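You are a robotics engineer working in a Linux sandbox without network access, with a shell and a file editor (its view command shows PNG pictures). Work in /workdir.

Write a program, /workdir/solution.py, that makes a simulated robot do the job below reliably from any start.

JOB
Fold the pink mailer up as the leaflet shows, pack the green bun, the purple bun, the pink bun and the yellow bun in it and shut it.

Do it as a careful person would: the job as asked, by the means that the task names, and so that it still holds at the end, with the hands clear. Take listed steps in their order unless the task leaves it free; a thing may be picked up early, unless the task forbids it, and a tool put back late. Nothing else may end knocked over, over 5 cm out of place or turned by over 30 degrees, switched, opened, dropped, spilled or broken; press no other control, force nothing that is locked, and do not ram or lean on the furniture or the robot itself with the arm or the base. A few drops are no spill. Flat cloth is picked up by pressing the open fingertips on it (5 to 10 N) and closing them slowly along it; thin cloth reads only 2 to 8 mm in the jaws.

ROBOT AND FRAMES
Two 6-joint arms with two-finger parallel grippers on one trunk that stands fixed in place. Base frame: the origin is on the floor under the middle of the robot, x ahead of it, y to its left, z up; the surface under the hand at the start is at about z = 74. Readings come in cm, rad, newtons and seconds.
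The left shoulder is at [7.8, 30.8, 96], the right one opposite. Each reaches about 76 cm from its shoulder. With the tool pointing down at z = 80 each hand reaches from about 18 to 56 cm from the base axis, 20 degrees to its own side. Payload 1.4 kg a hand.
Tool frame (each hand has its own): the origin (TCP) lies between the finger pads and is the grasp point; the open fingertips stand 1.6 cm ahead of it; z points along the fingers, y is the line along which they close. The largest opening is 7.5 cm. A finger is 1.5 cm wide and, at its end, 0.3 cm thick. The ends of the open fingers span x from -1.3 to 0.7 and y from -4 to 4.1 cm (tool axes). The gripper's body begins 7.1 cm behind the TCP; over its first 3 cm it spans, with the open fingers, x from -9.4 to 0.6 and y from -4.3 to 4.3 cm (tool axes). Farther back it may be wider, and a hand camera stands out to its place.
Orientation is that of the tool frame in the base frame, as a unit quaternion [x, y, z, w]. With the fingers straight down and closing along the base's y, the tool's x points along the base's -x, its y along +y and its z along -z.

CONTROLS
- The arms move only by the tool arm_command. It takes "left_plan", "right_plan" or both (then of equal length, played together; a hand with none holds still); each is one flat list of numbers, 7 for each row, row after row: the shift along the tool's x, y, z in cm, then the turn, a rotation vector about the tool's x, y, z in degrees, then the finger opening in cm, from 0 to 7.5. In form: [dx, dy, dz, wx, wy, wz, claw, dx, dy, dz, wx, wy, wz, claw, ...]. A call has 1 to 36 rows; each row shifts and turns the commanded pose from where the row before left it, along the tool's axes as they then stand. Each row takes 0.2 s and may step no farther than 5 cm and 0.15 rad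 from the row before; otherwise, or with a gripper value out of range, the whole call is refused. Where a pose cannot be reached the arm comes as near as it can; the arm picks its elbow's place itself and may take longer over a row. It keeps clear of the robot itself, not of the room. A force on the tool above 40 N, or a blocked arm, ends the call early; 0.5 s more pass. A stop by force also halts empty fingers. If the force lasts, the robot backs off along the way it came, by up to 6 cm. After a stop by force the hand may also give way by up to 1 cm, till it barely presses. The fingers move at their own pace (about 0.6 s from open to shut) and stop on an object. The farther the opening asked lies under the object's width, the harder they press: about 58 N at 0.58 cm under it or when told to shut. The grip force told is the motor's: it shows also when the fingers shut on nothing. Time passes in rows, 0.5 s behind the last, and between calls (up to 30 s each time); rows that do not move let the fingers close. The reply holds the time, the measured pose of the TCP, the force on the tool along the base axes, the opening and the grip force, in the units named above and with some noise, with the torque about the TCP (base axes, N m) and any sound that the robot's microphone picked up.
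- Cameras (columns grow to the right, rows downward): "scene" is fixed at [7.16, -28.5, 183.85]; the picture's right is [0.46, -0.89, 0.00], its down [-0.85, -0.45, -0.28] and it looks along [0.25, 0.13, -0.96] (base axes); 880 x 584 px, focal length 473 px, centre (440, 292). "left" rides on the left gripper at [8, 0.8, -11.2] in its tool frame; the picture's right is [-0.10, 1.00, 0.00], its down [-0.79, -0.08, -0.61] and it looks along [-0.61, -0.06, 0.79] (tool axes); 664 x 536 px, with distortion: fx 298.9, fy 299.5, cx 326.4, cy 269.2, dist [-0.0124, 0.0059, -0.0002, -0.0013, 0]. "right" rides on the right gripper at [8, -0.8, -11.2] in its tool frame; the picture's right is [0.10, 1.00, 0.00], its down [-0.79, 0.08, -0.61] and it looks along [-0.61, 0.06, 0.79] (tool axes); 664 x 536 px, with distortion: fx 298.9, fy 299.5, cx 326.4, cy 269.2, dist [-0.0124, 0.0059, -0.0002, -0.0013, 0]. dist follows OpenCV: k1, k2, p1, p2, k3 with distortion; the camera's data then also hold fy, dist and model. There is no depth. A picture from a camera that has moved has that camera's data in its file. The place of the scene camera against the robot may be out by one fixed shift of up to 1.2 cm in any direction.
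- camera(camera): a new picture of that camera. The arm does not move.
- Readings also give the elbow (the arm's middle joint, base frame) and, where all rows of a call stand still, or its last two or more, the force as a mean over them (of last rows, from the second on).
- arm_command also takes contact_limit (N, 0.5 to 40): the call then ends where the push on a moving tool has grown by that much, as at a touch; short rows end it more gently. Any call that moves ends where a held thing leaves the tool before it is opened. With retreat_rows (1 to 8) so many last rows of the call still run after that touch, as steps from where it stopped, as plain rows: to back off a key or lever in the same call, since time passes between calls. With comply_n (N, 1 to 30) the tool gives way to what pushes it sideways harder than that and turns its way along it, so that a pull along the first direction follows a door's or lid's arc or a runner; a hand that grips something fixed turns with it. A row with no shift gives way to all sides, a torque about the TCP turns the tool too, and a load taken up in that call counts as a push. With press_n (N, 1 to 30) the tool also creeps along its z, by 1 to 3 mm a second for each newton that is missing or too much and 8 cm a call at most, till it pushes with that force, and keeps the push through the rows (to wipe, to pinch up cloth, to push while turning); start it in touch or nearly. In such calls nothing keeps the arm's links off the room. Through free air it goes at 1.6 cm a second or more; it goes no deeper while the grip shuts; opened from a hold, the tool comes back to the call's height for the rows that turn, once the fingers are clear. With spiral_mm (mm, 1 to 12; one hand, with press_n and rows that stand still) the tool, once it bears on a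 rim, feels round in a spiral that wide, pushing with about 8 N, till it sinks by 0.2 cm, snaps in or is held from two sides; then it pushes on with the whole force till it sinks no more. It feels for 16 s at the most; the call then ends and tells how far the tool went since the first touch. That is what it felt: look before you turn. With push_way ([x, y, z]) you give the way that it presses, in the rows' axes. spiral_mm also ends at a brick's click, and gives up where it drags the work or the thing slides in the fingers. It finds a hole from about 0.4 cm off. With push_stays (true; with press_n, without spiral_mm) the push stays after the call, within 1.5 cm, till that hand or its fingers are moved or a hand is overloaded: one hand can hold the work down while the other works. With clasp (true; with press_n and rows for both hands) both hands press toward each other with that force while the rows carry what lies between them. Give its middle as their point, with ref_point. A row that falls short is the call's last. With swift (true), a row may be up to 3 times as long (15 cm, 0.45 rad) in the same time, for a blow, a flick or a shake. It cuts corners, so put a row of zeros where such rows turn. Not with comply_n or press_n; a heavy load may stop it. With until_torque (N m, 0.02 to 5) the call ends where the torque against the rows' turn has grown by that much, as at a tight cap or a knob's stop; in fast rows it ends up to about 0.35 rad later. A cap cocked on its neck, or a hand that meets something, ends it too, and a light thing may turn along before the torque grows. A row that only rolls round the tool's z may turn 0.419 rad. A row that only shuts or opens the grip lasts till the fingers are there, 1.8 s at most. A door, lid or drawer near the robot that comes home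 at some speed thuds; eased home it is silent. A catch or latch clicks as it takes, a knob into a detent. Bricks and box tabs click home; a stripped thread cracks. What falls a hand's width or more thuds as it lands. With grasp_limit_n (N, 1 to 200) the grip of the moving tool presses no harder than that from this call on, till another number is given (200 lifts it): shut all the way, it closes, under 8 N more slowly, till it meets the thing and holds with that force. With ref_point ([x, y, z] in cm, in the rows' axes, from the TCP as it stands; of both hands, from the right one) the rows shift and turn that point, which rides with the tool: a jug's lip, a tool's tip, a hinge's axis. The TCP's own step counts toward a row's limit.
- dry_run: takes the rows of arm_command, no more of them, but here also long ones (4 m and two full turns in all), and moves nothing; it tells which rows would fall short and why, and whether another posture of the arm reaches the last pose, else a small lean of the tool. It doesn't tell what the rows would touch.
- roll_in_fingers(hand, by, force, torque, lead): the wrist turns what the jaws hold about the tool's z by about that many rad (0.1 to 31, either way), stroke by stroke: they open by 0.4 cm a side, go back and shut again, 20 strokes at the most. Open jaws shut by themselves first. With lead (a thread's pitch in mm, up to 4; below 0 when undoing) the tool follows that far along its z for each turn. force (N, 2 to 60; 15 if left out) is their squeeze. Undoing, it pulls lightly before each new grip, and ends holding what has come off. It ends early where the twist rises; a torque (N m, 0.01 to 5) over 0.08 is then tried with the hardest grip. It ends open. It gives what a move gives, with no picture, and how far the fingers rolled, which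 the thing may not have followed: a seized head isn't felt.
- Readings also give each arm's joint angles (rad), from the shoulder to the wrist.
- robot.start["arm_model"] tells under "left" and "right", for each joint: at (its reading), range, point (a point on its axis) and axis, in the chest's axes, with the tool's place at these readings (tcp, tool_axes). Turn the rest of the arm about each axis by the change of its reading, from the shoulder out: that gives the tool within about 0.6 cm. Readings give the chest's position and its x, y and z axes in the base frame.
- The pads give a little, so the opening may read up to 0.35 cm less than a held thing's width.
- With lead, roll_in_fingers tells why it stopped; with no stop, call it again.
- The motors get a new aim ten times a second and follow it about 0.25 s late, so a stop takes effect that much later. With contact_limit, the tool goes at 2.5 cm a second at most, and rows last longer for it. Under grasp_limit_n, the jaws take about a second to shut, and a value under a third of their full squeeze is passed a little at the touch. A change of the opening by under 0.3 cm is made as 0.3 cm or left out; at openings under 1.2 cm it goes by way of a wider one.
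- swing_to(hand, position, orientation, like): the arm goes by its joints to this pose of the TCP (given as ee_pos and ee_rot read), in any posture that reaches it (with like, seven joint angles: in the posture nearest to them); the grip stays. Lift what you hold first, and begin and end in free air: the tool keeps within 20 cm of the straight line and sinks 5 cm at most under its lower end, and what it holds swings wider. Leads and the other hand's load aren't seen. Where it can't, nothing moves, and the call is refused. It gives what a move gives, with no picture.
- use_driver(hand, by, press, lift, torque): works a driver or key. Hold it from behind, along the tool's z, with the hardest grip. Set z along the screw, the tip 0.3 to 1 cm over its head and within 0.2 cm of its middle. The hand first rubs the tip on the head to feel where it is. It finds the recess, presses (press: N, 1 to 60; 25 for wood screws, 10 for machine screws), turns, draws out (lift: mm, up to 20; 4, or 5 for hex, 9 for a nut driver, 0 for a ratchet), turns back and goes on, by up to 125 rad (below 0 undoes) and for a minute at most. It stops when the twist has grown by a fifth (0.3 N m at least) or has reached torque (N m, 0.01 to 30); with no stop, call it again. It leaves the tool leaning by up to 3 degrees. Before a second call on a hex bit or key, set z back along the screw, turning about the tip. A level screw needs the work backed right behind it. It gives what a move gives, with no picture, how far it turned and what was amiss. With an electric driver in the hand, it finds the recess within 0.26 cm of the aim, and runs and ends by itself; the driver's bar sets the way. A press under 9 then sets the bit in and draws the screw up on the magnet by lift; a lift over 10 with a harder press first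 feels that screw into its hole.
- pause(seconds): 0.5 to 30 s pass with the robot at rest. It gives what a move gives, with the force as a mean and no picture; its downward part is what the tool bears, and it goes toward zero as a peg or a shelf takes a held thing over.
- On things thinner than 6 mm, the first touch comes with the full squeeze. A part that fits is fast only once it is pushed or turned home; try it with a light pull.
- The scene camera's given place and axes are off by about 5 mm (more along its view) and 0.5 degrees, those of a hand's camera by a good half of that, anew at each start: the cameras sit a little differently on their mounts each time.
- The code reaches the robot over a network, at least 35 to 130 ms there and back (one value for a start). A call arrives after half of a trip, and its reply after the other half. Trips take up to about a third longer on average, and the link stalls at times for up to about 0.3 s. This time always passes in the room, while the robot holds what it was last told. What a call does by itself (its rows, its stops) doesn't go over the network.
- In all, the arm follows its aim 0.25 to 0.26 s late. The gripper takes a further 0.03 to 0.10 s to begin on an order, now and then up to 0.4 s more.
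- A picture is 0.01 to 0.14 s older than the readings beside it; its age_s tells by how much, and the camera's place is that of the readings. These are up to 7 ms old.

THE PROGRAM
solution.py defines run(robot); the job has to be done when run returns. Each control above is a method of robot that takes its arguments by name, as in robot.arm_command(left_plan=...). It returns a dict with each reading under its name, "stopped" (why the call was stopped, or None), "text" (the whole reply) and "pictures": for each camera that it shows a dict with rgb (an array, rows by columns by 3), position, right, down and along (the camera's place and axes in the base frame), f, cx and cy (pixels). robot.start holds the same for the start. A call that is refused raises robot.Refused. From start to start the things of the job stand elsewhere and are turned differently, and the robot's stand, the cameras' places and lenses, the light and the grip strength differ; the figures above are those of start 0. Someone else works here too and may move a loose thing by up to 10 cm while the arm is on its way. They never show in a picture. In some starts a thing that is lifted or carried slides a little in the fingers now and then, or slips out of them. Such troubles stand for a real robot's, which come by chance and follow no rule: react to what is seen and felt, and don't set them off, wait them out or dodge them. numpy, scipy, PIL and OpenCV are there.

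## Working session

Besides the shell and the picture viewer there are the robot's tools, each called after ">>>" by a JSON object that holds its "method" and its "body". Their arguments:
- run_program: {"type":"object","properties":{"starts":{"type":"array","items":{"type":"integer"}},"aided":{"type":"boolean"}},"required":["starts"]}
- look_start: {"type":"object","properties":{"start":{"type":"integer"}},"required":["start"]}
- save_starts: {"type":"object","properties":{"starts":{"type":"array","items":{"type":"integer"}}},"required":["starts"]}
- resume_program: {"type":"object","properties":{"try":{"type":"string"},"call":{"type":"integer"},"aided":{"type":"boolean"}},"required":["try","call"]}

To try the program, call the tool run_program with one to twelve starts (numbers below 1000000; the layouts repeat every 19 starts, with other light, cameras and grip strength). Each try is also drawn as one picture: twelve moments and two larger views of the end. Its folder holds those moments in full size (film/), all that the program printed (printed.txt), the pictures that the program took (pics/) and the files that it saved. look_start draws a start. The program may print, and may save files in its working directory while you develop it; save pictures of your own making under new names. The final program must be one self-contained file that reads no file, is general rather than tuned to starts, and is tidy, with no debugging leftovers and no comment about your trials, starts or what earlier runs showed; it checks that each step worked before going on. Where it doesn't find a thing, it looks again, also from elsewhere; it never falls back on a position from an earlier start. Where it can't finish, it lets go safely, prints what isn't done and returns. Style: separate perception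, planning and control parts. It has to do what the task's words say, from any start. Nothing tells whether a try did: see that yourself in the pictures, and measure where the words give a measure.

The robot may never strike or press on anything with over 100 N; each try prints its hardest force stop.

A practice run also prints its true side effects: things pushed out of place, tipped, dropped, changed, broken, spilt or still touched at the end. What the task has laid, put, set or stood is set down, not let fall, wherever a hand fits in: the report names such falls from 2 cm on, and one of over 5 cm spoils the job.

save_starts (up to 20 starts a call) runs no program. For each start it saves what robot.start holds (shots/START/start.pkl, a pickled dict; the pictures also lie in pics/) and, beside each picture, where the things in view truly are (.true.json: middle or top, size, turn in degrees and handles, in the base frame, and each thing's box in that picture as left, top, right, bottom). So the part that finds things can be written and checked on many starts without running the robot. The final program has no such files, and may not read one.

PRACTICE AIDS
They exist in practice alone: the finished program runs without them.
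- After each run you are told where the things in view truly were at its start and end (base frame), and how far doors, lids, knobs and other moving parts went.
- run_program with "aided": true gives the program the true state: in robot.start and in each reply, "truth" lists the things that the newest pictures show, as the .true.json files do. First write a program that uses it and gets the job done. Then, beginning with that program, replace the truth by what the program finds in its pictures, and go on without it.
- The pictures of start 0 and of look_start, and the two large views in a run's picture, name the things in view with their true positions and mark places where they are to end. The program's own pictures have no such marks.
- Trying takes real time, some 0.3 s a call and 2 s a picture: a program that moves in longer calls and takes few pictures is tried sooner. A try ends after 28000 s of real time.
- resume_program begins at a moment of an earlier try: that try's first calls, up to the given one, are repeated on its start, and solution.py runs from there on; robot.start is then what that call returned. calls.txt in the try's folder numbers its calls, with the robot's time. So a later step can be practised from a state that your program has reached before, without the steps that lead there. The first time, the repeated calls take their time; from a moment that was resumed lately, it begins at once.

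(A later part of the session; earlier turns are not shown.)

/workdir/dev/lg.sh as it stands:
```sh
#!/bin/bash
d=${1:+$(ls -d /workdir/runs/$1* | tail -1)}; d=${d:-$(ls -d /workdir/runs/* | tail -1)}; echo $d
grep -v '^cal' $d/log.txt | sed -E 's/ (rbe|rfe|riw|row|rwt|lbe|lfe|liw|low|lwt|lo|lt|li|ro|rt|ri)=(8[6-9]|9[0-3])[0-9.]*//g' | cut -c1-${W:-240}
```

```bash
cd /workdir/dev; W=170 ./lg.sh 030 | grep -v "^best\|^stand" | tail -22;  W=170 ./lg.sh 032 | grep -v "^best\|^stand" | tail -24; W=170 ./lg.sh 036 | grep -v "^best\|^stand"; grep -n "self.crease(" /workdir/runs/03[026]_start10/solution.py | cut -c1-150
```

```text
t119 #65 led w 0.20 r p -7.6 -15.9 3.7 e -0.10 0.05 -0.03 r 0.3 -0.3 0.6 F 1 0 0 | (36.9 9.2 28) bw=57.2 fw=55.6 lfe=1.2 llw=-1.3 rbe=20.4 riw=1.0 rwt=0.9
t121 #66 led w 0.20 r p -7.6 -15.8 3.9 e -0.08 0.17 0.04 r 0.2 -0.0 0.7 F -0 0 1 | (38.1 8.2 1 tilt1) bw=57.0 fw=54.8 lfe=1.2 rbe=20.4 riw=1.0 rwt=0.9
t125 #67 led w 0.20 r p -1.6 -15.6 3.4 e 0.15 0.38 0.82 r 1.5 -0.1 -0.9 F -1 -1 8 | (38.7 8.3 0 tilt4) bw=57.2 fw=138.0 lfe=-2.4 rbe=20.4 rfe=-2.1 riw=1.0 row=1.4 rwt=1.6
t138 #69 led w 0.20 r p -5.8 -15.9 4.4 e -0.19 0.10 0.06 r 0.6 0.1 0.5 F 1 1 -1 | (37.7 8.1 2) bw=57.2 fw=82.5 lfe=-1.1 llw=-1.3 rbe=20.4 rfe=-1.2 riw=1.0 row=0.8 rwt=1.3
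== checkpoint front2 call 70 t 140.30 (37.7 8.1 2) bw=57.2 fw=82.0 lfe=-1.1 llw=-1.3 rbe=20.4 rfe=-1.2 riw=1.0 row=0.8 rwt=1.3
no way left -20.19 {'table': np.float64(4.086186445971222), 'stand': np.float64(15.20413431595664), 'hand': np.float64(1.212331218419238), 'arm': 7.2592966893945, 'other 
Traceback (most recent call last):
  File "solution.py", line 1533, in run
    try: f(robot)
         ~^^^^^^^
  File "solution.py", line 1563, in run
    b=job.raise_walls()
  File "solution.py", line 1480, in raise_walls
    self.take(back, scans=[("back", np.arange(50, 80, 3.0)), ("front", np.arange(60, 96, 3.0))], cameras=[front.hand])
    ~~~~~~~~~^^^^^^^^^^^^^^^^^^^^^^^^^^^^^^^^^^^^^^^^^^^^^^^^^^^^^^^^^^^^^^^^^^^^^^^^^^^^^^^^^^^^^^^^^^^^^^^^^^^^^^^^^
  File "solution.py", line 1344, in take
    self.go(hand, grip.pose(held()) @ shift(0, 0, -back), opening)
    ~~~~~~~^^^^^^^^^^^^^^^^^^^^^^^^^^^^^^^^^^^^^^^^^^^^^^^^^^^^^^^
  File "solution.py", line 1278, in go
    raise Setback("no free way for the %s hand" % hand)
solmod.Setback: no free way for the left hand

t157 #79 led w 0.20 l p 6.8 16.0 4.2 e -0.21 -0.00 0.18 r 0.2 -0.1 -0.0 F -0 1 -0 | (37.2 -5.2 -2 tilt2) bw=63.3 fw=82.3 lbe=-2.7 lfe=-1.1 llw=-1.3 l=-0.9
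t161 #80 led w 0.31 l p 1.5 15.3 3.5 e -0.30 -0.75 0.96 r -2.8 -0.7 -1.9 F -3 1 9 | (35.2 -5.7 -7 tilt7) bw=135.5 fw=82.2 lbe=-3.7 lfe=-1.0 low=2.8 lwt=1.3
t173 #82 led w 0.20 l p 5.5 16.0 4.5 e -0.19 0.02 0.09 r 0.4 -0.3 -0.0 F -2 -1 1 | (36.1 -4.9 -5) bw=83.4 fw=82.0 lfe=-1.0 lwt=1.2
t175 #83 led w 0.20 l p 5.3 15.9 4.4 e -0.31 -0.07 -0.06 r 0.4 0.1 0.2 F -1 0 1 | (38.6 -1.0 -2) bw=82.9 fw=82.0 lbe=1.5 lfe=-1.0 lwt=1.2
t179 #88 see lrs 37.13 -0.74 -1.8 moved [-0.87 -0.74 -1.76] share 0.73/726 f=83 b=77 rbe=5 | (38.6 -1.0 -2) lbe=-0.9 lfe=-1.0 lwt=1.2 riw=0.9 rwt=1.0
== checkpoint walls call 88 t 179.90 (38.6 -1.0 -2) lbe=-0.9 lfe=-1.0 lwt=1.2 riw=0.9 rwt=1.0
t183 #90 see r 37.14 -0.71 -1.8 moved [ 0.01  0.03 -0.03] share 0.68/69 f=82 b=78 rbe=3 | (38.6 -1.0 -2) bw=78.9 fw=82.0 rbe=1.7 riw=0.9 rwt=1.0
t186 #92 pinch 0.24 r p -6.0 -9.4 5.3 e -0.17 -0.07 0.31 r 0.2 0.1 0.3 F -0 -0 0 | (38.5 -1.0 -2) bw=78.7 fw=81.1 rbe=1.7 riw=0.9 rwt=1.0
t187 #93 led w 0.24 r p -6.0 -9.5 5.1 e -0.14 -0.16 0.83 r -0.0 0.2 0.1 F -5 -4 25 | (38.5 -1.0 -2) bw=78.7 fw=81.4 rbe=1.7 riw=0.9 rwt=1.0
no way left -90.00 False {'table': np.float64(17.57492731237305), 'stand': np.float64(12.473760196865044), 'hand': 3.0, 'arm': 28.52379646846643, 'other arm': 16.37773463
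Traceback (most recent call last):
  File "solution.py", line 1671, in run
    try: f(robot)
         ~^^^^^^^
  File "solution.py", line 1701, in run
    g=job.steady('right'); job.fold_ear('left','back'); job.fold_ear('left','front'); save(job,'ears1')
                           ~~~~~~~~~~~~^^^^^^^^^^^^^^^
  File "solution.py", line 1580, in fold_ear
    self.go(hand, ear_push_pose(hand, self.mailer, wall, self.mailer.angles[ear] - 20) @ shift(0, 0, -4), 0.0)
    ~~~~~~~^^^^^^^^^^^^^^^^^^^^^^^^^^^^^^^^^^^^^^^^^^^^^^^^^^^^^^^^^^^^^^^^^^^^^^^^^^^^^^^^^^^^^^^^^^^^^^^^^^^
  File "solution.py", line 1346, in go
    raise Setback("no free way for the %s hand" % hand)
solmod.Setback: no free way for the left hand

/workdir/runs/036_start10
t93 #53 led w 0.20 l p 6.9 15.8 4.5 e 0.17 -0.16 0.29 r 0.1 0.2 0.1 F 0 -0 1 | (40.1 -4.8 -2 tilt1) bw=67.6 fw=0.9 lfe=1.3 llw=-1.6
t98 #54 led w 0.34 l p 1.6 14.4 4.4 e 0.01 -1.46 1.99 r -6.4 -1.1 -3.1 F -4 3 14 | (39.4 -6.2 -5 tilt13) bw=141.4 fw=13.3 lbe=-7.6 lfe=1.4 llw=-5.5 low=2.5 l=2.1
t98 #55 peak l p 1.6 14.4 4.4 e 0.01 -1.46 1.99 r -6.4 -1.1 -3.1 F -4 3 14 | (39.4 -6.2 -5 tilt13) bw=141.6 fw=13.2 lbe=-7.8 lfe=1.4 llw=-5.6 low=2.5 l=2.1
t110 #57 led w 0.20 l p 5.1 15.8 4.6 e 0.05 -0.22 0.16 r -0.4 -0.3 -0.2 F 0 -1 -1 | (40.5 -5.1 0) bw=92.1 fw=1.1 lfe=1.3 llw=-1.1 l=1.5
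== checkpoint back1 call 57 t 110.60 (40.5 -5.1 0) bw=92.1 fw=1.1 lfe=1.3 llw=-1.1 l=1.5
t114 #58 led w 0.20 l p 4.9 15.9 4.6 e -0.15 -0.12 0.07 r -0.2 0.5 0.4 F 0 1 -0 | (38.3 11.0 28) bw=91.2 fw=1.0 lbe=-3.0 lfe=1.2 llw=-1.5 l=0.9
t117 #59 led w 0.20 l p 7.6 15.7 3.9 e 0.19 -0.29 0.22 r -0.9 -0.4 0.3 F -1 -1 0 | (38.4 11.0 26 tilt15) bw=74.1 fw=1.0 lbe=-1.8 lfe=1.2 llw=-1.5 l=0.9
t120 #62 see rs 36.62 11.20 25.8 moved [ 0.22 -0.99  0.79] share 0.71/267 b=15 b=76 l=-3 lw=-5 rbe=24 | (38.4 11.0 26 tilt15) lbe=-1.6 lfe=1.2 llw=-1.5 rfe=0.9 riw=1.1 rw
t124 #64 pinch 0.20 r p -8.7 -15.8 4.4 e 0.06 0.20 0.52 r -0.8 -1.4 0.6 F -1 -1 2 | (38.4 11.1 26 tilt14) lbe=-1.6 lfe=1.2 llw=-1.5 rfe=0.9 riw=1.1 rwt=1.0
t130 #67 led w 0.20 r p -6.6 -15.6 4.7 e 1.00 0.37 1.06 r 0.3 -4.9 1.8 F -0 -2 3 | (38.8 11.6 28 tilt7) bw=73.5 fw=42.0 lfe=1.2 llw=-1.5 rbe=-2.8 riw=1.1 row=1.8 rwt=1.0
== checkpoint front1 call 67 t 130.50 (38.8 11.6 28 tilt7) bw=73.5 fw=42.0 lfe=1.2 llw=-1.5 rbe=-2.8 riw=1.1 row=1.8 rwt=1.0
t132 #68 led w 0.20 r p -5.3 -15.8 4.8 e 0.96 0.23 0.67 r 1.2 -3.8 1.3 F -0 0 3 | (38.7 11.5 28 tilt4) bw=73.5 fw=66.8 llw=-1.5 l=0.9 rbe=-2.8 rfe=-1.5 riw=1.1 row=1.5 rw
t134 #69 led w 0.20 r p -5.6 -15.4 5.1 e 0.62 0.65 0.76 r 1.9 -3.1 2.1 F 1 0 1 | (36.1 8.9 18 tilt5) bw=73.6 fw=66.0 llw=-1.5 l=0.8 rbe=-2.8 rfe=-6.6 riw=1.1 row=0.9 rwt=
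t137 #70 led w 0.20 r p -2.7 -15.4 4.2 e 0.54 0.45 0.35 r 2.0 -2.0 0.4 F 1 1 2 | (38.5 8.2 8 tilt1) bw=73.8 fw=125.0 llw=-1.4 rbe=-2.6 rfe=-10.4 riw=1.1 row=0.8 rwt=1.0
t137 #71 peak r p -2.7 -15.4 4.2 e 0.54 0.45 0.35 r 2.0 -2.0 0.4 F 1 1 2 | (38.5 8.2 8 tilt1) bw=73.8 fw=125.0 llw=-1.4 rbe=-2.6 rfe=-10.4 riw=1.1 row=0.8 rwt=1.0
t149 #73 led w 0.20 r p -6.3 -15.8 4.4 e -0.01 0.16 0.18 r 0.5 0.1 0.3 F -1 -0 3 | (37.7 7.6 9 tilt1) bw=74.7 fw=73.9 llw=-1.4 rbe=-2.6 rfe=1.1 riw=1.1 row=1.1 rwt=1.0
t151 #74 led w 0.20 r p -6.4 -15.7 4.4 e -0.04 0.31 0.05 r 0.6 0.0 0.7 F -0 0 -0 | (38.6 0.4 4) bw=74.3 fw=73.6 rbe=-2.6 rfe=-3.0 riw=1.1 rwt=1.0
t155 #79 see lrs 37.18 0.52 3.5 moved [-0.82  0.52  3.53] share 0.66/634 f=73 b=73 lbe=-3 rbe=22 | (38.6 0.3 4) lfe=0.9 llw=-1.4 rfe=-1.2 riw=1.1 rwt=1.0
== checkpoint walls call 79 t 155.60 (38.6 0.3 4) lfe=0.9 llw=-1.4 rfe=-1.2 riw=1.1 rwt=1.0
/workdir/runs/030_start10/solution.py:1429:        self.crease(grip, wall, peak, seconds)
/workdir/runs/030_start10/solution.py:1446:        self.crease(second, "back", 116, 7)
/workdir/runs/030_start10/solution.py:1475:        self.crease(front, "front", 102, 0.5)
/workdir/runs/032_start10/solution.py:1497:        self.crease(grip, wall, peak, seconds)
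/workdir/runs/032_start10/solution.py:1514:        self.crease(second, "back", 116, 7)
/workdir/runs/032_start10/solution.py:1547:        self.crease(front, "front", 102, 0.5)
/workdir/runs/036_start10/solution.py:1551:        self.crease(second, (37, 0, 0), 153)
/workdir/runs/036_start10/solution.py:1584:        self.crease(front, (36, 8, 10), 124)
```

```bash
cd /workdir/dev; for r in 040 041 042 043 044; do W=200 ./lg.sh $r | grep -v "^best\|^stand" | tail -14; done; for r in 042 043; do echo "## $r"; awk '/^@guarded/{p=1} p' ../runs/${r}_start10/solution.py | tail -n +3 | cut -c1-260; done
```

```text
/workdir/runs/040_start10
t390 #208 open w 2.45 g 0.0 r p -5.4 -12.4 10.1 e -0.13 0.12 -0.06 r 0.0 0.1 0.3 F 0 0 -0 | (41.4 2.2 -6) lwt=0.9 riw=104.3 rwt=74.8
t390 #209 see r 39.87 2.40 -5.4 moved [-0.08 -0.02  0.02] share 0.69/179 f=90 b=85 rfe=97 rt=75 ri=105 | (41.4 2.2 -6) lwt=0.9 riw=104.3 rwt=74.8
t393 #211 press 6.7 w 0.00 g 40.8 r p -0.0 -12.2 8.6 e 0.14 0.06 0.17 r -0.1 -0.0 -0.1 F 0 0 -1 | (41.4 2.2 -6) lwt=0.9 riw=103.9 rlw=1.4 rwt=75.2
  !! call 212 ['heard: click']
t394 #212 press 6.4 w 0.00 g 40.5 r p -0.0 -12.2 8.4 e 0.14 0.06 0.28 r -0.2 -0.0 0.0 F -1 0 6 | (41.4 2.2 -6) lwt=0.9 riw=97.9 rlw=1.4 rwt=81.4
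t395 #213 press 6.1 w 0.00 g 40.8 r p -0.0 -12.2 8.2 e 0.14 0.15 0.39 r 0.1 -0.3 0.1 F -3 0 10 | (41.4 2.2 -6) lwt=0.9 rlw=1.4
t396 #214 press 5.8 w 0.00 g 41.0 r p -0.0 -12.2 8.1 e 0.13 0.11 0.59 r 0.0 -0.2 0.2 F -5 -1 17 | (41.4 2.2 -6) lwt=0.9 rlw=1.4
t397 #215 press 5.5 w 0.00 g 40.8 r p -0.0 -12.2 8.0 e 0.17 0.08 0.80 r -0.1 -0.4 0.3 F -6 -2 22 | (41.4 2.2 -6) lwt=0.9 rlw=1.4
t398 #216 off w 0.00 g 41.4 r p -0.3 -12.4 10.5 e -0.08 -0.14 -0.26 r -0.2 0.1 0.3 F 1 0 0 | (41.4 2.2 -6) lwt=0.9 rlw=1.4
== checkpoint seat call 216 t 398.40 (41.4 2.2 -6) lwt=0.9 rlw=1.4
t405 #222 see lrs 39.86 2.39 -5.6 moved [-0.02 -0.01 -0.24] share 0.65/802 f=92 b=88 rfe=96 rbe=84 rt=75 ri=104 | (41.4 2.2 -6) lwt=0.9 rlw=1.4
t405 #222  r p -11.2 -22.4 26.8 e 0.07 0.07 -0.21 r -0.1 -0.5 0.0 F 0 1 -0 | (41.4 2.2 -6) lwt=0.9 rlw=1.4
== checkpoint end1 call 222 t 405.60 (41.4 2.2 -6) lwt=0.9 rlw=1.4
t423 #235 under l p -4.1 25.1 3.8 e -0.06 0.14 -0.31 r 0.3 -0.5 -0.2 F 0 2 -1 | (41.8 2.1 -6 tilt2) fw=89.5 liw=6.9 low=12.9 lwt=7.7
t427 #237 upright l p -1.8 14.1 11.2 e -0.27 -0.04 -0.26 r 0.2 -0.2 -0.3 F 1 1 -1 | (41.9 2.1 -7 tilt1) liw=5.5 lwt=6.3
t430 #239 see l 40.39 2.55 -6.4 moved [ 0.39  0.24 -0.89] share 0.57/147 f=91 b=88 lo=43 lt=4 li=4 | (41.9 2.1 -7 tilt1) fw=88.3 liw=1.4 low=41.4 lwt=1.4 rlw=1.3
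t431 #240 led w 0.24 r p -5.3 -9.3 5.1 e -0.02 0.03 0.03 r 0.4 -0.5 0.1 F -1 -1 -1 | (41.9 2.4 -7 tilt1) fw=88.3 liw=1.4 low=41.3 lwt=1.4 rlw=1.3
t433 #241 led w 0.24 r p -5.1 -8.8 5.1 e 0.25 0.55 -0.07 r 0.8 -0.2 -0.2 F 0 3 5 | (40.9 -0.8 2 tilt1) bw=88.3 fw=88.3 liw=1.4 lwt=1.4 rlw=1.3
t434 #242 led w 0.24 r p -5.1 -8.8 5.0 e 0.18 0.49 0.44 r 0.8 -0.2 -0.0 F -0 3 16 | (40.9 -0.8 2 tilt1) bw=88.3 fw=88.3 liw=1.4 lwt=1.3 rlw=1.3
t435 #244 see l 39.40 -0.70 2.5 moved [ 0.05  0.75 -0.07] share 0.60/136 f=92 b=88 lbe=85 lo=41 lt=3 li=3 | (40.9 -0.8 2 tilt1) fw=88.3 liw=1.4 low=41.3 lwt=1.3
t445 #246 rolled w 2.58 l p -1.2 11.8 3.4 e 0.34 0.02 0.50 r 0.5 -1.6 0.3 F -6 3 18 | (41.0 -0.9 2) liw=62.9 lwt=96.8
t448 #247 squeezed w 0.85 l p -1.2 12.6 3.1 e 0.30 0.05 0.23 r 0.1 -1.3 0.4 F -1 -0 6 | (41.0 -1.0 2) liw=111.2 lwt=68.8
t449 #248 eased w 1.26 l p -1.5 12.5 2.6 e -0.01 -0.04 0.03 r 0.1 -0.7 0.2 F 1 0 1 | (41.0 -1.0 2) liw=108.6 lwt=69.6
t452 #250 see l 39.48 -0.90 2.3 moved [ 0.07 -0.2  -0.19] share 0.72/159 f=89 b=88 lbe=85 lt=81 li=105 | (41.0 -1.0 2) fw=87.8 liw=108.4 lwt=69.6
t456 #253 pressed False l p -0.2 12.3 8.2 e -0.11 0.05 0.47 r 0.3 -0.3 -0.1 F -5 1 17 | (41.0 -1.0 2) liw=107.7 lwt=70.0
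t459 #257 see ls 39.38 -0.77 2.3 moved [-0.1   0.13 -0.  ] share 0.52/409 f=91 b=88 lbe=82 lo=84 | (41.0 -1.0 2) bw=88.3 fw=87.8 rlw=1.3
== checkpoint tray call 257 t 459.90 (41.0 -1.0 2) bw=88.3 fw=87.8 rlw=1.3
/workdir/runs/042_start10
t450 #249 lim 12 w 0.85 g 36.5 False l p -1.2 12.7 3.0 e 0.00 -0.00 0.00 r -0.0 -0.0 0.0 F -0 -0 6 | (41.0 -1.0 2) fw=87.8 liw=111.2 lwt=68.8
t452 #250 lim 5 w 0.85 g 36.2 False l p -1.2 12.7 3.0 e 0.00 -0.00 0.00 r -0.0 -0.0 0.0 F -1 -0 6 | (41.0 -1.0 2) fw=87.8 liw=111.2 lwt=68.8
t453 #251 lim 2 w 0.85 g 36.0 False l p -1.2 12.7 3.0 e 0.00 -0.00 0.00 r -0.0 -0.0 0.0 F -0 -0 6 | (41.0 -1.0 2) fw=87.8 liw=111.3 lwt=68.8
t455 #252 lim 1 w 0.85 g 36.1 False l p -1.2 12.7 3.0 e 0.00 -0.01 0.00 r -0.0 -0.0 0.0 F -0 0 5 | (41.0 -1.0 2) fw=87.8 liw=111.3 lwt=68.8
t456 #253 dz -0.2 w 0.85 g 36.6 False l p -1.3 12.7 3.0 e -0.01 -0.00 0.17 r -0.0 0.1 -0.0 F -1 1 7 | (41.0 -1.0 2) fw=87.8 liw=111.3 lwt=68.8
t458 #254 dz -0.4 w 0.85 g 36.3 False l p -1.3 12.6 3.0 e -0.03 -0.05 0.32 r -0.0 0.1 -0.0 F -5 2 14 | (41.0 -1.0 2) fw=87.8 liw=111.2 lwt=68.8
t459 #255 dz -0.6 w 0.85 g 36.6 False l p -1.3 12.6 2.9 e -0.04 -0.03 0.48 r 0.0 0.1 -0.1 F -5 2 19 | (41.0 -1.0 2) fw=87.8 liw=111.2 lwt=68.8
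t460 #256 dz 0.0 w 0.85 g 36.1 False l p -1.2 12.6 3.0 e 0.02 -0.05 -0.03 r -0.0 0.1 -0.0 F -5 2 8 | (41.0 -1.0 2) fw=87.8 liw=111.2 lwt=68.9
t462 #257 dz -0.6 w 0.85 g 36.1 False l p -1.3 12.7 2.9 e -0.03 0.01 0.41 r 0.3 0.1 -0.2 F -7 2 26 | (41.0 -1.0 2) fw=87.7 liw=111.1 lwt=69.0
/workdir/runs/043_start10
t449 #249 open w 1.67 g 0.2 False l p -1.5 12.5 3.3 e -0.29 -0.12 -0.35 r -0.1 0.5 -0.3 F 1 -1 -1 | (41.0 -1.0 2) fw=87.9 liw=106.6 lwt=69.6
t451 #250 lim w 1.12 g 2.6 False l p -1.6 12.5 3.4 e -0.34 -0.16 -0.28 r -0.3 0.6 -0.3 F -0 0 -0 | (41.0 -1.0 2) fw=88.0 liw=108.3 lwt=69.5
t453 #251 lim w 1.12 g 1.9 False l p -1.6 12.5 3.4 e -0.35 -0.15 -0.28 r -0.3 0.6 -0.3 F 0 0 0 | (41.0 -1.0 2) fw=88.0 liw=108.3 lwt=69.5
t454 #252 lim w 1.09 g 2.6 False l p -1.6 12.5 3.4 e -0.35 -0.15 -0.28 r -0.3 0.6 -0.3 F 0 0 -0 | (41.0 -1.0 2) fw=88.0 liw=108.3 lwt=69.5
t456 #253 lim w 1.09 g 1.7 False l p -1.6 12.5 3.4 e -0.35 -0.15 -0.28 r -0.3 0.6 -0.3 F -0 0 -0 | (41.0 -1.0 2) fw=88.0 liw=108.4 lwt=69.5
t457 #254 dz 0.3 w 1.09 g 2.0 False l p -1.6 12.5 3.2 e -0.32 -0.16 -0.17 r -0.2 0.7 -0.3 F -2 1 4 | (41.0 -1.0 2) fw=87.7 liw=108.4 lwt=69.5
t458 #255 dz 0.0 w 1.09 g 1.6 False l p -1.5 12.6 3.0 e -0.28 -0.10 -0.08 r -0.2 0.6 -0.2 F -1 1 4 | (41.0 -1.0 2) fw=87.7 liw=108.6 lwt=69.6
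t460 #256 dz -0.3 w 0.85 g 34.1 False l p -1.5 12.6 2.5 e -0.21 -0.07 -0.26 r -0.0 0.5 -0.4 F -0 0 4 | (41.0 -1.0 2) fw=87.8 liw=106.9 lwt=73.3
t462 #257 dz -0.6 w 0.85 g 34.1 False l p -1.5 12.6 2.4 e -0.24 -0.07 -0.06 r 0.1 0.5 -0.3 F -2 1 13 | (41.0 -1.0 2) fw=87.8 liw=106.9 lwt=73.3
t463 #258 dz 0.0 w 0.85 g 34.3 False l p -1.4 12.6 2.6 e -0.16 -0.10 -0.46 r -0.2 0.2 -0.3 F 0 -0 -5 | (41.0 -1.0 2) fw=87.8 liw=107.0 lwt=73.3
t465 #259 dz -0.6 w 0.85 g 34.2 False l p -1.5 12.6 2.4 e -0.21 -0.04 -0.00 r -0.0 0.5 -0.4 F -2 1 7 | (41.0 -1.0 2) fw=87.8 liw=106.9 lwt=73.3
/workdir/runs/044_start10
t449 #249 open w 1.67 g 0.0 False l p -1.7 12.6 4.1 e -0.44 -0.09 -0.39 r 0.2 0.8 -0.3 F 0 -0 -1 | (41.0 -1.0 2) fw=87.9 liw=106.6 lwt=69.6
t451 #250 shut w 0.88 g 22.6 False l p -1.7 12.6 4.1 e -0.45 -0.05 -0.37 r -0.2 1.1 -0.1 F 1 -0 -0 | (40.9 -0.9 3) fw=88.1 liw=110.9 lwt=69.1
t452 #251 dz 0.9 w 0.88 g 22.1 False l p -1.7 12.7 3.9 e -0.46 -0.01 -0.04 r -0.1 1.1 -0.2 F -2 1 12 | (41.0 -1.0 3) fw=87.8 liw=110.9 lwt=69.2
t454 #252 dz 0.4 w 0.88 g 22.9 False l p -1.7 12.7 3.8 e -0.43 0.04 0.32 r 0.1 0.8 -0.4 F -7 2 24 | (41.0 -1.0 3) fw=87.7 liw=108.2 lwt=72.0
  !! call 253 ['heard: click']
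t455 #253 dz 0.0 w 0.88 g 23.1 True l p -1.8 12.8 3.4 e -0.54 0.12 0.35 r 0.4 1.0 -0.4 F -10 3 29 | (41.0 -1.0 3) fw=87.7 liw=100.2 lwt=80.1
t456 #254 dz -0.4 w 0.92 g 24.7 False l p -1.8 12.8 3.1 e -0.57 0.16 0.46 r 0.7 1.0 -0.5 F -11 3 34 | (41.0 -1.0 3) fw=87.7 liw=94.1
t457 #255 dz -0.7 w 0.92 g 23.9 False l p -1.7 12.8 2.9 e -0.49 0.14 0.59 r 0.9 0.9 -0.4 F -12 3 34 | (41.0 -1.0 2) fw=87.7
t460 #256 dz 1.4 w 0.88 g 24.0 False l p -1.5 12.6 3.8 e -0.26 -0.02 -0.67 r -0.1 0.7 -0.4 F 0 -1 -1 | (41.0 -1.0 3) fw=88.1
t461 #257 dz 0.4 w 0.88 g 23.7 False l p -1.6 12.7 3.4 e -0.33 0.01 -0.04 r -0.0 0.7 -0.4 F -4 2 15 | (41.0 -1.0 3) fw=87.9
t463 #258 dz -0.7 w 0.92 g 23.4 False l p -1.7 12.8 2.8 e -0.49 0.13 0.49 r 0.8 1.0 -0.4 F -12 4 32 | (41.0 -1.0 2) fw=87.9
## 042
    job=load(robot,'041_start10','tray'); rig=job.rig; resync(job,robot,247); h='left'
    rig.look(h)
    home=rig.goal(h)
    for lim in (12,5,2,1):
        rig.move(h,home,0.0,rest=5,holding=False,grasp_limit_n=lim)
        show(job,h,'lim %d w %.2f g %.1f %s'%(lim,rig.width(h),rig.state['left_grasp_force'],rig.heard('click')))
    for dz in (-0.2,-0.4,-0.6,0,-0.6):
        rig.move(h,shift(0,0,dz)@home,0.0,step=0.2,rest=2,holding=False)
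        show(job,h,'dz %.1f w %.2f g %.1f %s'%(dz,rig.width(h),rig.state['left_grasp_force'],rig.heard('click')))
## 043
    job=load(robot,'041_start10','tray'); rig=job.rig; resync(job,robot,247); h='left'
    rig.look(h)
    home=rig.goal(h)
    def sh(t): show(job,h,'%s w %.2f g %.1f %s'%(t,rig.width(h),rig.state['left_grasp_force'],rig.heard('click')))
    rig.move(h,shift(0,0,0.6)@home,1.7,rest=2,holding=False); sh('open')
    for k in range(4):
        rig.move(h,shift(0,0,0.6)@home,0.0,rest=4,holding=False,grasp_limit_n=3); sh('lim')
    for dz in (0.3,0,-0.3,-0.6,0,-0.6):
        rig.move(h,shift(0,0,dz)@home,0.0,step=0.2,rest=2,holding=False); sh('dz %.1f'%dz)
```

```bash
cd /workdir/runs; grep -H "^stand" 03[34]_start10/log.txt 041_start10/log.txt 05[89]_start10/log.txt 06[012]_start10/log.txt | sed 's/_start10.log.txt//' ; cd ../dev; W=190 ./lg.sh 061 | head -40; sed -n 81,168p src/35_room.py
```

```text
033:stand [37.24 -0.83 -1.9 ] [36.24 -0.83  1.1 ] 1.50
033:stand [36.8  -0.47  0.93] [37.8  -0.47 -2.07] 1.50
033:stand [37.99  0.37  2.72] [35.99  0.37  5.72] 1.50
033:stand [36.41  0.63  5.07] [38.41  0.63 -0.93] 1.50
033:stand [38.75  0.93 -1.6 ] [38.75  0.93 -1.6 ] 1.50
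034:stand [38.75  0.93 -1.6 ] [38.75  0.93 -1.6 ] 1.50
034:stand [39.75  1.   -1.53] [39.75 -3.    4.47] 1.50
034:stand [39.88 -2.47  4.59] [39.88 -2.47  4.59] 1.50
041:stand [39.98  2.35 -5.53] [39.98  2.35 -5.53] 1.50
041:stand [40.39  2.55 -6.41] [39.39 -1.45  2.59] 0.95
058:stand [38.97  0.25 -4.22] [34.97  0.25 -1.22] 1.50
058:stand [36  0  0] [36.  0.  0.] 1.50
058:stand [36.72  0.77 -3.13] [33.72  0.77  5.87] 1.50
058:stand [ 38  -6 -12] [ 38. -22. -12.] 1.08
058:stand [32 10 14] [32. 10. 14.] -6.46
060:stand [34.17  0.3   6.18] [34.17  0.3   6.18] 1.50
060:stand [ 38  -6 -12] [ 38. -22. -12.] 0.97
060:stand [32 10 14] [33. 14.  5.] 1.49
061:stand [33.94  0.49  6.73] [33.94  0.49  6.73] 1.50
061:stand [ 36 -18 -17] [ 35. -22. -14.] 1.50
061:stand [32 10 14] [33. 14.  2.] 1.50
062:stand [ 34  -9 -21] [ 35.  -5. -12.] 1.24
062:stand [32 10 14] [32. 22.  5.] 1.45
/workdir/runs/061_start10
t528 #306 see ls 34.16 0.30 6.2 moved [-0.08 -0.05 -0.22] share 0.60/191 f=88 b=90 rw=87 | (35.5 0.2 6) bw=89.5 fw=89.2 rlw=85.9
t529 #307 led w 0.24 r p -5.2 -7.4 5.0 e 0.06 0.28 -0.01 r 0.6 0.1 0.0 F 1 1 4 | (35.5 0.1 7 tilt1) bw=89.5 fw=89.2 rlw=85.9
best pose right 0 1.50
t534 #312 see lrs 34.04 0.25 6.5 moved [-0.13 -0.03  0.33] share 0.63/486 f=89 b=89 rw=86 | (35.5 0.1 7) bw=89.5 fw=89.2 l=-1.0 rlw=85.9
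t537 #314 see r 33.94 0.49 6.7 moved [-0.07  0.25  0.22] share 0.60/92 f=88 b=88 rw=85 | (35.5 0.1 7) fw=89.2 l=-1.0 rlw=85.9
t540 #316 pinch 0.24 r p -5.5 -5.4 5.1 e -0.20 0.08 0.00 r -0.4 -0.0 0.3 F -0 -1 1 | (35.2 0.1 7 tilt1) bw=89.5 fw=89.2 l=-0.9 rlw=85.9
t541 #317 led w 0.24 r p -5.5 -5.4 5.1 e -0.18 0.08 0.01 r -0.4 0.1 0.3 F 1 0 3 | (35.2 0.1 7 tilt1) bw=89.5 fw=89.2 l=-0.9 rlw=85.9
stand [33.94  0.49  6.73] [33.94  0.49  6.73] 1.50
t542 #318 led w 0.24 r p -5.5 -5.4 5.1 e -0.19 0.07 -0.09 r -0.3 0.1 0.2 F 1 1 2 | (35.2 0.1 7 tilt1) bw=89.5 fw=89.2 l=-0.9 rlw=85.9
t543 #319 led w 0.24 r p -5.5 -5.5 5.0 e -0.22 0.02 0.23 r -0.4 0.1 0.3 F -0 -0 11 | (35.2 0.1 7 tilt1) bw=89.5 fw=89.2 l=-0.9 rlw=85.9
t544 #321 see l 33.95 0.30 6.7 moved [-0.01 -0.19 -0.03] share 0.57/108 f=97 b=92 rw=85 | (35.2 0.1 7 tilt1) bw=89.5 fw=89.2 l=-0.9 rlw=85.9
t547 #324 push -2 extra [-0.13  0.24  0.05] yield [0.01 0.   0.  ] l p 6.3 16.4 12.9 e 0.05 -0.25 0.13 r -0.2 0.5 0.4 F 2 -0 -1 | (35.2 0.1 7 tilt1) fw=89.2
t549 #326 push 15 extra [-0.21  0.26  0.25] yield [ 0. -0. -0.] l p 4.9 16.8 12.9 e 0.31 -0.19 0.20 r -0.2 -0.3 0.2 F 4 1 -1 | (35.2 0.1 7 tilt2) fw=90.4 llw=6.4
t550 #328 push 32 extra [-0.25  0.47  0.66] yield [-0.01  0.01 -0.  ] l p 3.6 16.5 12.8 e 0.80 -0.04 0.24 r -0.3 -1.6 0.4 F 2 1 0 | (35.2 0.1 7 tilt3) fw=90.8 llw=18.0
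t551 #330 push 49 extra [-0.21  0.41  0.45] yield [-0.01  0.01 -0.  ] l p 1.7 15.5 12.8 e 0.60 0.09 0.20 r 0.1 -0.9 0.6 F 3 2 -0 | (35.2 0.1 7 tilt3) fw=90.8 llw=51.7
t552 #332 push 67 extra [-0.16  0.22  0.19] yield [-0.01 -0.   -0.  ] l p 0.7 14.4 12.8 e 0.27 0.08 0.15 r 0.5 -0.2 0.4 F 2 2 -1 | (35.2 0.1 7 tilt3) fw=90.8 llw=74.5
t553 #334 push 84 extra [-0.13  0.11  0.06] yield [0.03 0.   0.  ] l p 0.4 13.2 12.8 e 0.14 0.05 0.13 r 0.2 0.6 0.2 F 1 1 -1 | (35.2 0.1 7 tilt2) fw=90.1 llw=94.0
t554 #336 push 101 extra [-0.01  0.08  0.13] yield [0.03 0.   0.  ] l p 0.4 12.0 12.7 e 0.08 0.14 0.01 r 0.2 0.8 0.2 F 1 2 0 | (35.2 0.1 7 tilt1) fw=89.6 llw=110.1
t556 #338 push 118 extra [ 0.02 -0.1   0.19] yield [0.03 0.   0.  ] l p 0.5 10.6 12.7 e -0.14 0.12 -0.02 r 0.1 1.0 0.1 F -1 2 -0 | (35.2 0.1 7 tilt1) fw=89.0 llw=125.6
t557 #340 push 136 extra [-0.12 -0.1   0.2 ] yield [0.03 0.   0.  ] l p 1.4 9.6 12.9 e -0.18 0.06 0.13 r 0.1 0.9 -0.4 F 0 1 0 | (35.2 0.1 7) fw=88.8 llw=140.7
t558 #342 push 153 extra [ 0.05 -0.09  0.28] yield [ 0.13 -0.04  0.  ] l p 2.1 8.9 12.6 e -0.16 -0.00 -0.05 r 0.2 1.5 -0.3 F -1 2 1 | (35.3 0.1 6) fw=88.2 llw=151.7 l=-1.7
t559 #344 push 153 extra [ 0.17 -0.1   0.36] yield [ 0.13 -0.04  0.  ] l p 2.1 8.9 12.6 e -0.24 0.02 -0.16 r 0.1 1.4 -0.3 F -1 1 -1 | (35.3 0.1 6) fw=88.2 llw=151.7 l=-1.7
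t568 #347 see l 33.87 0.35 6.4 moved [-0.07  0.06 -0.32] share 0.63/214 f=89 b=88 lw=90 rw=86 | (35.3 0.1 6 tilt1) bw=89.2 fw=88.6 llw=89.3 rlw=85.8
== checkpoint wing call 347 t 568.60 (35.3 0.1 6 tilt1) bw=89.2 fw=88.6 llw=89.3 rlw=85.8
t569 #348 led w 0.24 r p -5.4 -5.4 5.1 e -0.05 0.10 0.01 r 0.0 -0.6 0.2 F 2 1 3 | (35.3 0.1 7 tilt1) bw=89.2 fw=88.7 llw=89.3 rlw=85.8
stand [ 36 -18 -17] [ 35. -22. -14.] 1.50
t573 #349 led w 0.24 r p -5.3 -5.7 5.3 e -0.02 -0.25 0.12 r -0.8 -0.0 0.1 F -0 -0 -1 | (36.3 -22.7 -14 tilt1) bw=89.2 fw=88.7 l=-1.4 rlw=85.8
t574 #350 led w 0.24 r p -5.4 -5.6 5.0 e -0.12 -0.09 0.28 r -0.2 -0.1 0.2 F -0 -2 4 | (36.3 -22.4 -14 tilt1) bw=89.3 fw=88.7 l=-1.4 rlw=85.8
t578 #352 see l 34.75 -22.70 -14.0 moved [-0.08 -0.74  0.03] share 0.76/57 f=88 b=91 lw=90 rw=85 | (36.3 -22.4 -14 tilt1) bw=89.3 fw=88.7 llw=89.3 rlw=85.8
t582 #355 pinch 0.20 l p 5.7 9.2 20.5 e 0.15 -0.05 0.07 r -0.6 0.2 0.5 F -2 1 0 | (36.3 -22.4 -14 tilt1) bw=89.3 fw=88.7 llw=89.3 l=-2.4
  !! call 356 ['the right forearm leant on something, up to 8 N']
t586 #356 led w 0.20 l p 1.5 8.9 16.6 e 0.16 -0.34 0.08 r -0.8 0.4 -0.8 F -2 4 2 | (36.7 -22.8 -14) fw=87.3 llw=89.2 l=3.6 tf=85.9
t595 #358 led w 0.20 l p 2.8 8.9 19.1 e 0.38 -0.27 -0.00 r -0.5 -1.0 -0.2 F 0 1 1 | (36.7 -22.8 -14) bw=88.9 fw=87.7 llw=89.2 tf=49.1
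best pose left 0 1.50
t601 #361 led w 0.24 r p -5.3 -5.7 5.2 e -0.02 -0.20 0.13 r -0.8 0.1 -0.7 F 0 1 -1 | (36.0 -23.2 -14) bw=89.0 fw=88.2 rlw=85.8 tf=49.6
stand [32 10 14] [33. 14.  2.] 1.50
  !! call 362 ['right hand out of reach, approached as far as the arm can: row 16 (row 16: the arm would meet the other arm; short by 1.0 cm and 0.0 rad)', 'the right forearm leant on someth
t606 #362 led w 0.24 r p -6.0 -18.5 5.1 e 0.00 0.00 0.29 r 0.0 0.0 0.0 F -0 -4 2 | (34.9 -0.1 -4) bw=89.1 fw=88.7 rlw=85.8 tf=49.4
  !! call 363 ['right hand out of reach, approached as far as the arm can: row 1 (row 1: the arm would meet the other arm; short by 2.6 cm and 0.017 rad)', 'the right forearm leant on someth
class Room:
    """What one arm has to keep clear of: the table, the robot's own stand and other arm, and things given as points."""

    def __init__(self, cal, points, other_arm=None, load=0.0):
        self.cal, self.points, self.other_arm, self.load = cal, points, other_arm, load

    def gaps(self, q, width):
        frames = self.cal.frames(q)
        pose = frames[-1]
        centres, radii = whole_arm_balls(frames, width)
        corners = apply(pose, hand_corners(width))
        gaps = {"table": min(corners[:, 2].min(), (centres[:15, 2] - radii[:15]).min(), pose[2, 3] - 0.6 * self.load) - TABLE,
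                "stand": min(PLATE.distance(corners).min(), (PLATE.distance(centres[5:]) - radii[5:]).min()) - 0.5,
                "hand": gap_to_points(pose, width, self.points),
                "arm": gap_to_balls(centres[:15], radii[:15], self.points)}
        if self.load:
            gaps["load"] = gap_to_balls(pose[None, :3, 3], self.load, self.points)
        if self.other_arm is not None:
            gaps["other arm"] = gap_to_balls(centres, radii, *self.other_arm) - 1.0
        return gaps

    def gap(self, q, width):
        return min(self.gaps(q, width).values())

    def _free(self, a, b, width, ends, safe):
        """The postures and their gaps along a straight joint-space line, or None if it isn't free."""
        span = float(np.abs(b - a) @ (45, 45, 35, 25, 20, 12)) + 1e-9
        way, s = [], 0.0
        while True:
            q = a + (b - a) * s
            gap = self.gap(q, width)
            need = min([safe] + [g - 0.2 + 4 * np.linalg.norm(q - end) for end, g in ends])
            if gap < need:
                return None
            way.append((q, gap))
            if s == 1.0:
                return way
            s = min(1.0, s + float(np.clip(1.5 * gap, 1.0, 4.0)) / span)

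    def _detours(self, q):
        pose = self.cal.frames(q)[-1]
        inward = np.r_[0.4 * ((30, 32 * SIDE[self.cal.hand]) - pose[:2, 3]), 14]
        tried = [shift(0, 0, up) @ pose @ shift(0, 0, -back) for up, back in ((5, 0), (11, 0), (20, 0), (0, 2), (0, 5), (0, 10), (3, 3), (8, 8))]
        tried += [shift(*inward) @ pose, shift(-7, 0, 8) @ pose, shift(0, 8 * SIDE[self.cal.hand], 7) @ pose]
        return [self.cal.joints_for(p) for p in tried]

    def route(self, begin, end, width):
        """Postures, each with its gap, along a free way between two postures; None if none is found."""
        for safe in (2.5, 1.4, 0.6):
            way = self._route(begin, end, width, safe)
            if way is not None:
                return way
        return None

    def _route(self, begin, end, width, safe):
        ends = [(q, self.gap(q, width)) for q in (begin, end)]
        direct = self._free(begin, end, width, ends, safe)
        if direct is not None:
            return direct
        hand, random = self.cal.hand, np.random.default_rng(0)
        nodes = self._detours(begin) + self._detours(end) + self._detours((begin + end) / 2)
        nodes += [self.cal.joints_for(place((x, y * SIDE[hand], 104), aim((0.4, 0, -1), (-1, 0, 0)))) for x, y in ((30, 42), (34, 22))]
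        edges = {}
        for _ in range(4):
            nodes = [q for q in nodes if joint_margin(q) > 1 and self.gap(q, width) > 0.4 * safe]
            points = np.array([begin, end] + nodes)
            lengths = np.linalg.norm(points[:, None] - points, axis=2) + 0.05
            while True:
                for (i, j), way in edges.items():
                    lengths[i, j] *= way is not None
                before = dijkstra(lengths, indices=0, return_predecessors=True)[1]
                path = [1]
                while path[-1] > 0:
                    path.append(before[path[-1]])
                if path[-1] < 0:
                    break
                steps = list(zip(path[:0:-1], path[-2::-1]))
                for i, j in sorted(steps, key=lambda step: step[1] != 1):
                    if (i, j) not in edges:
                        edges[i, j] = self._free(points[i], points[j], width, ends, safe)
                    if edges[i, j] is None:
                        break
                else:
                    return [stop for step in steps for stop in edges[step]]
            nodes += [q + random.normal(0, 0.3, 6) for q in (begin, end, (begin + end) / 2) for _ in range(8)]
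        return None
```

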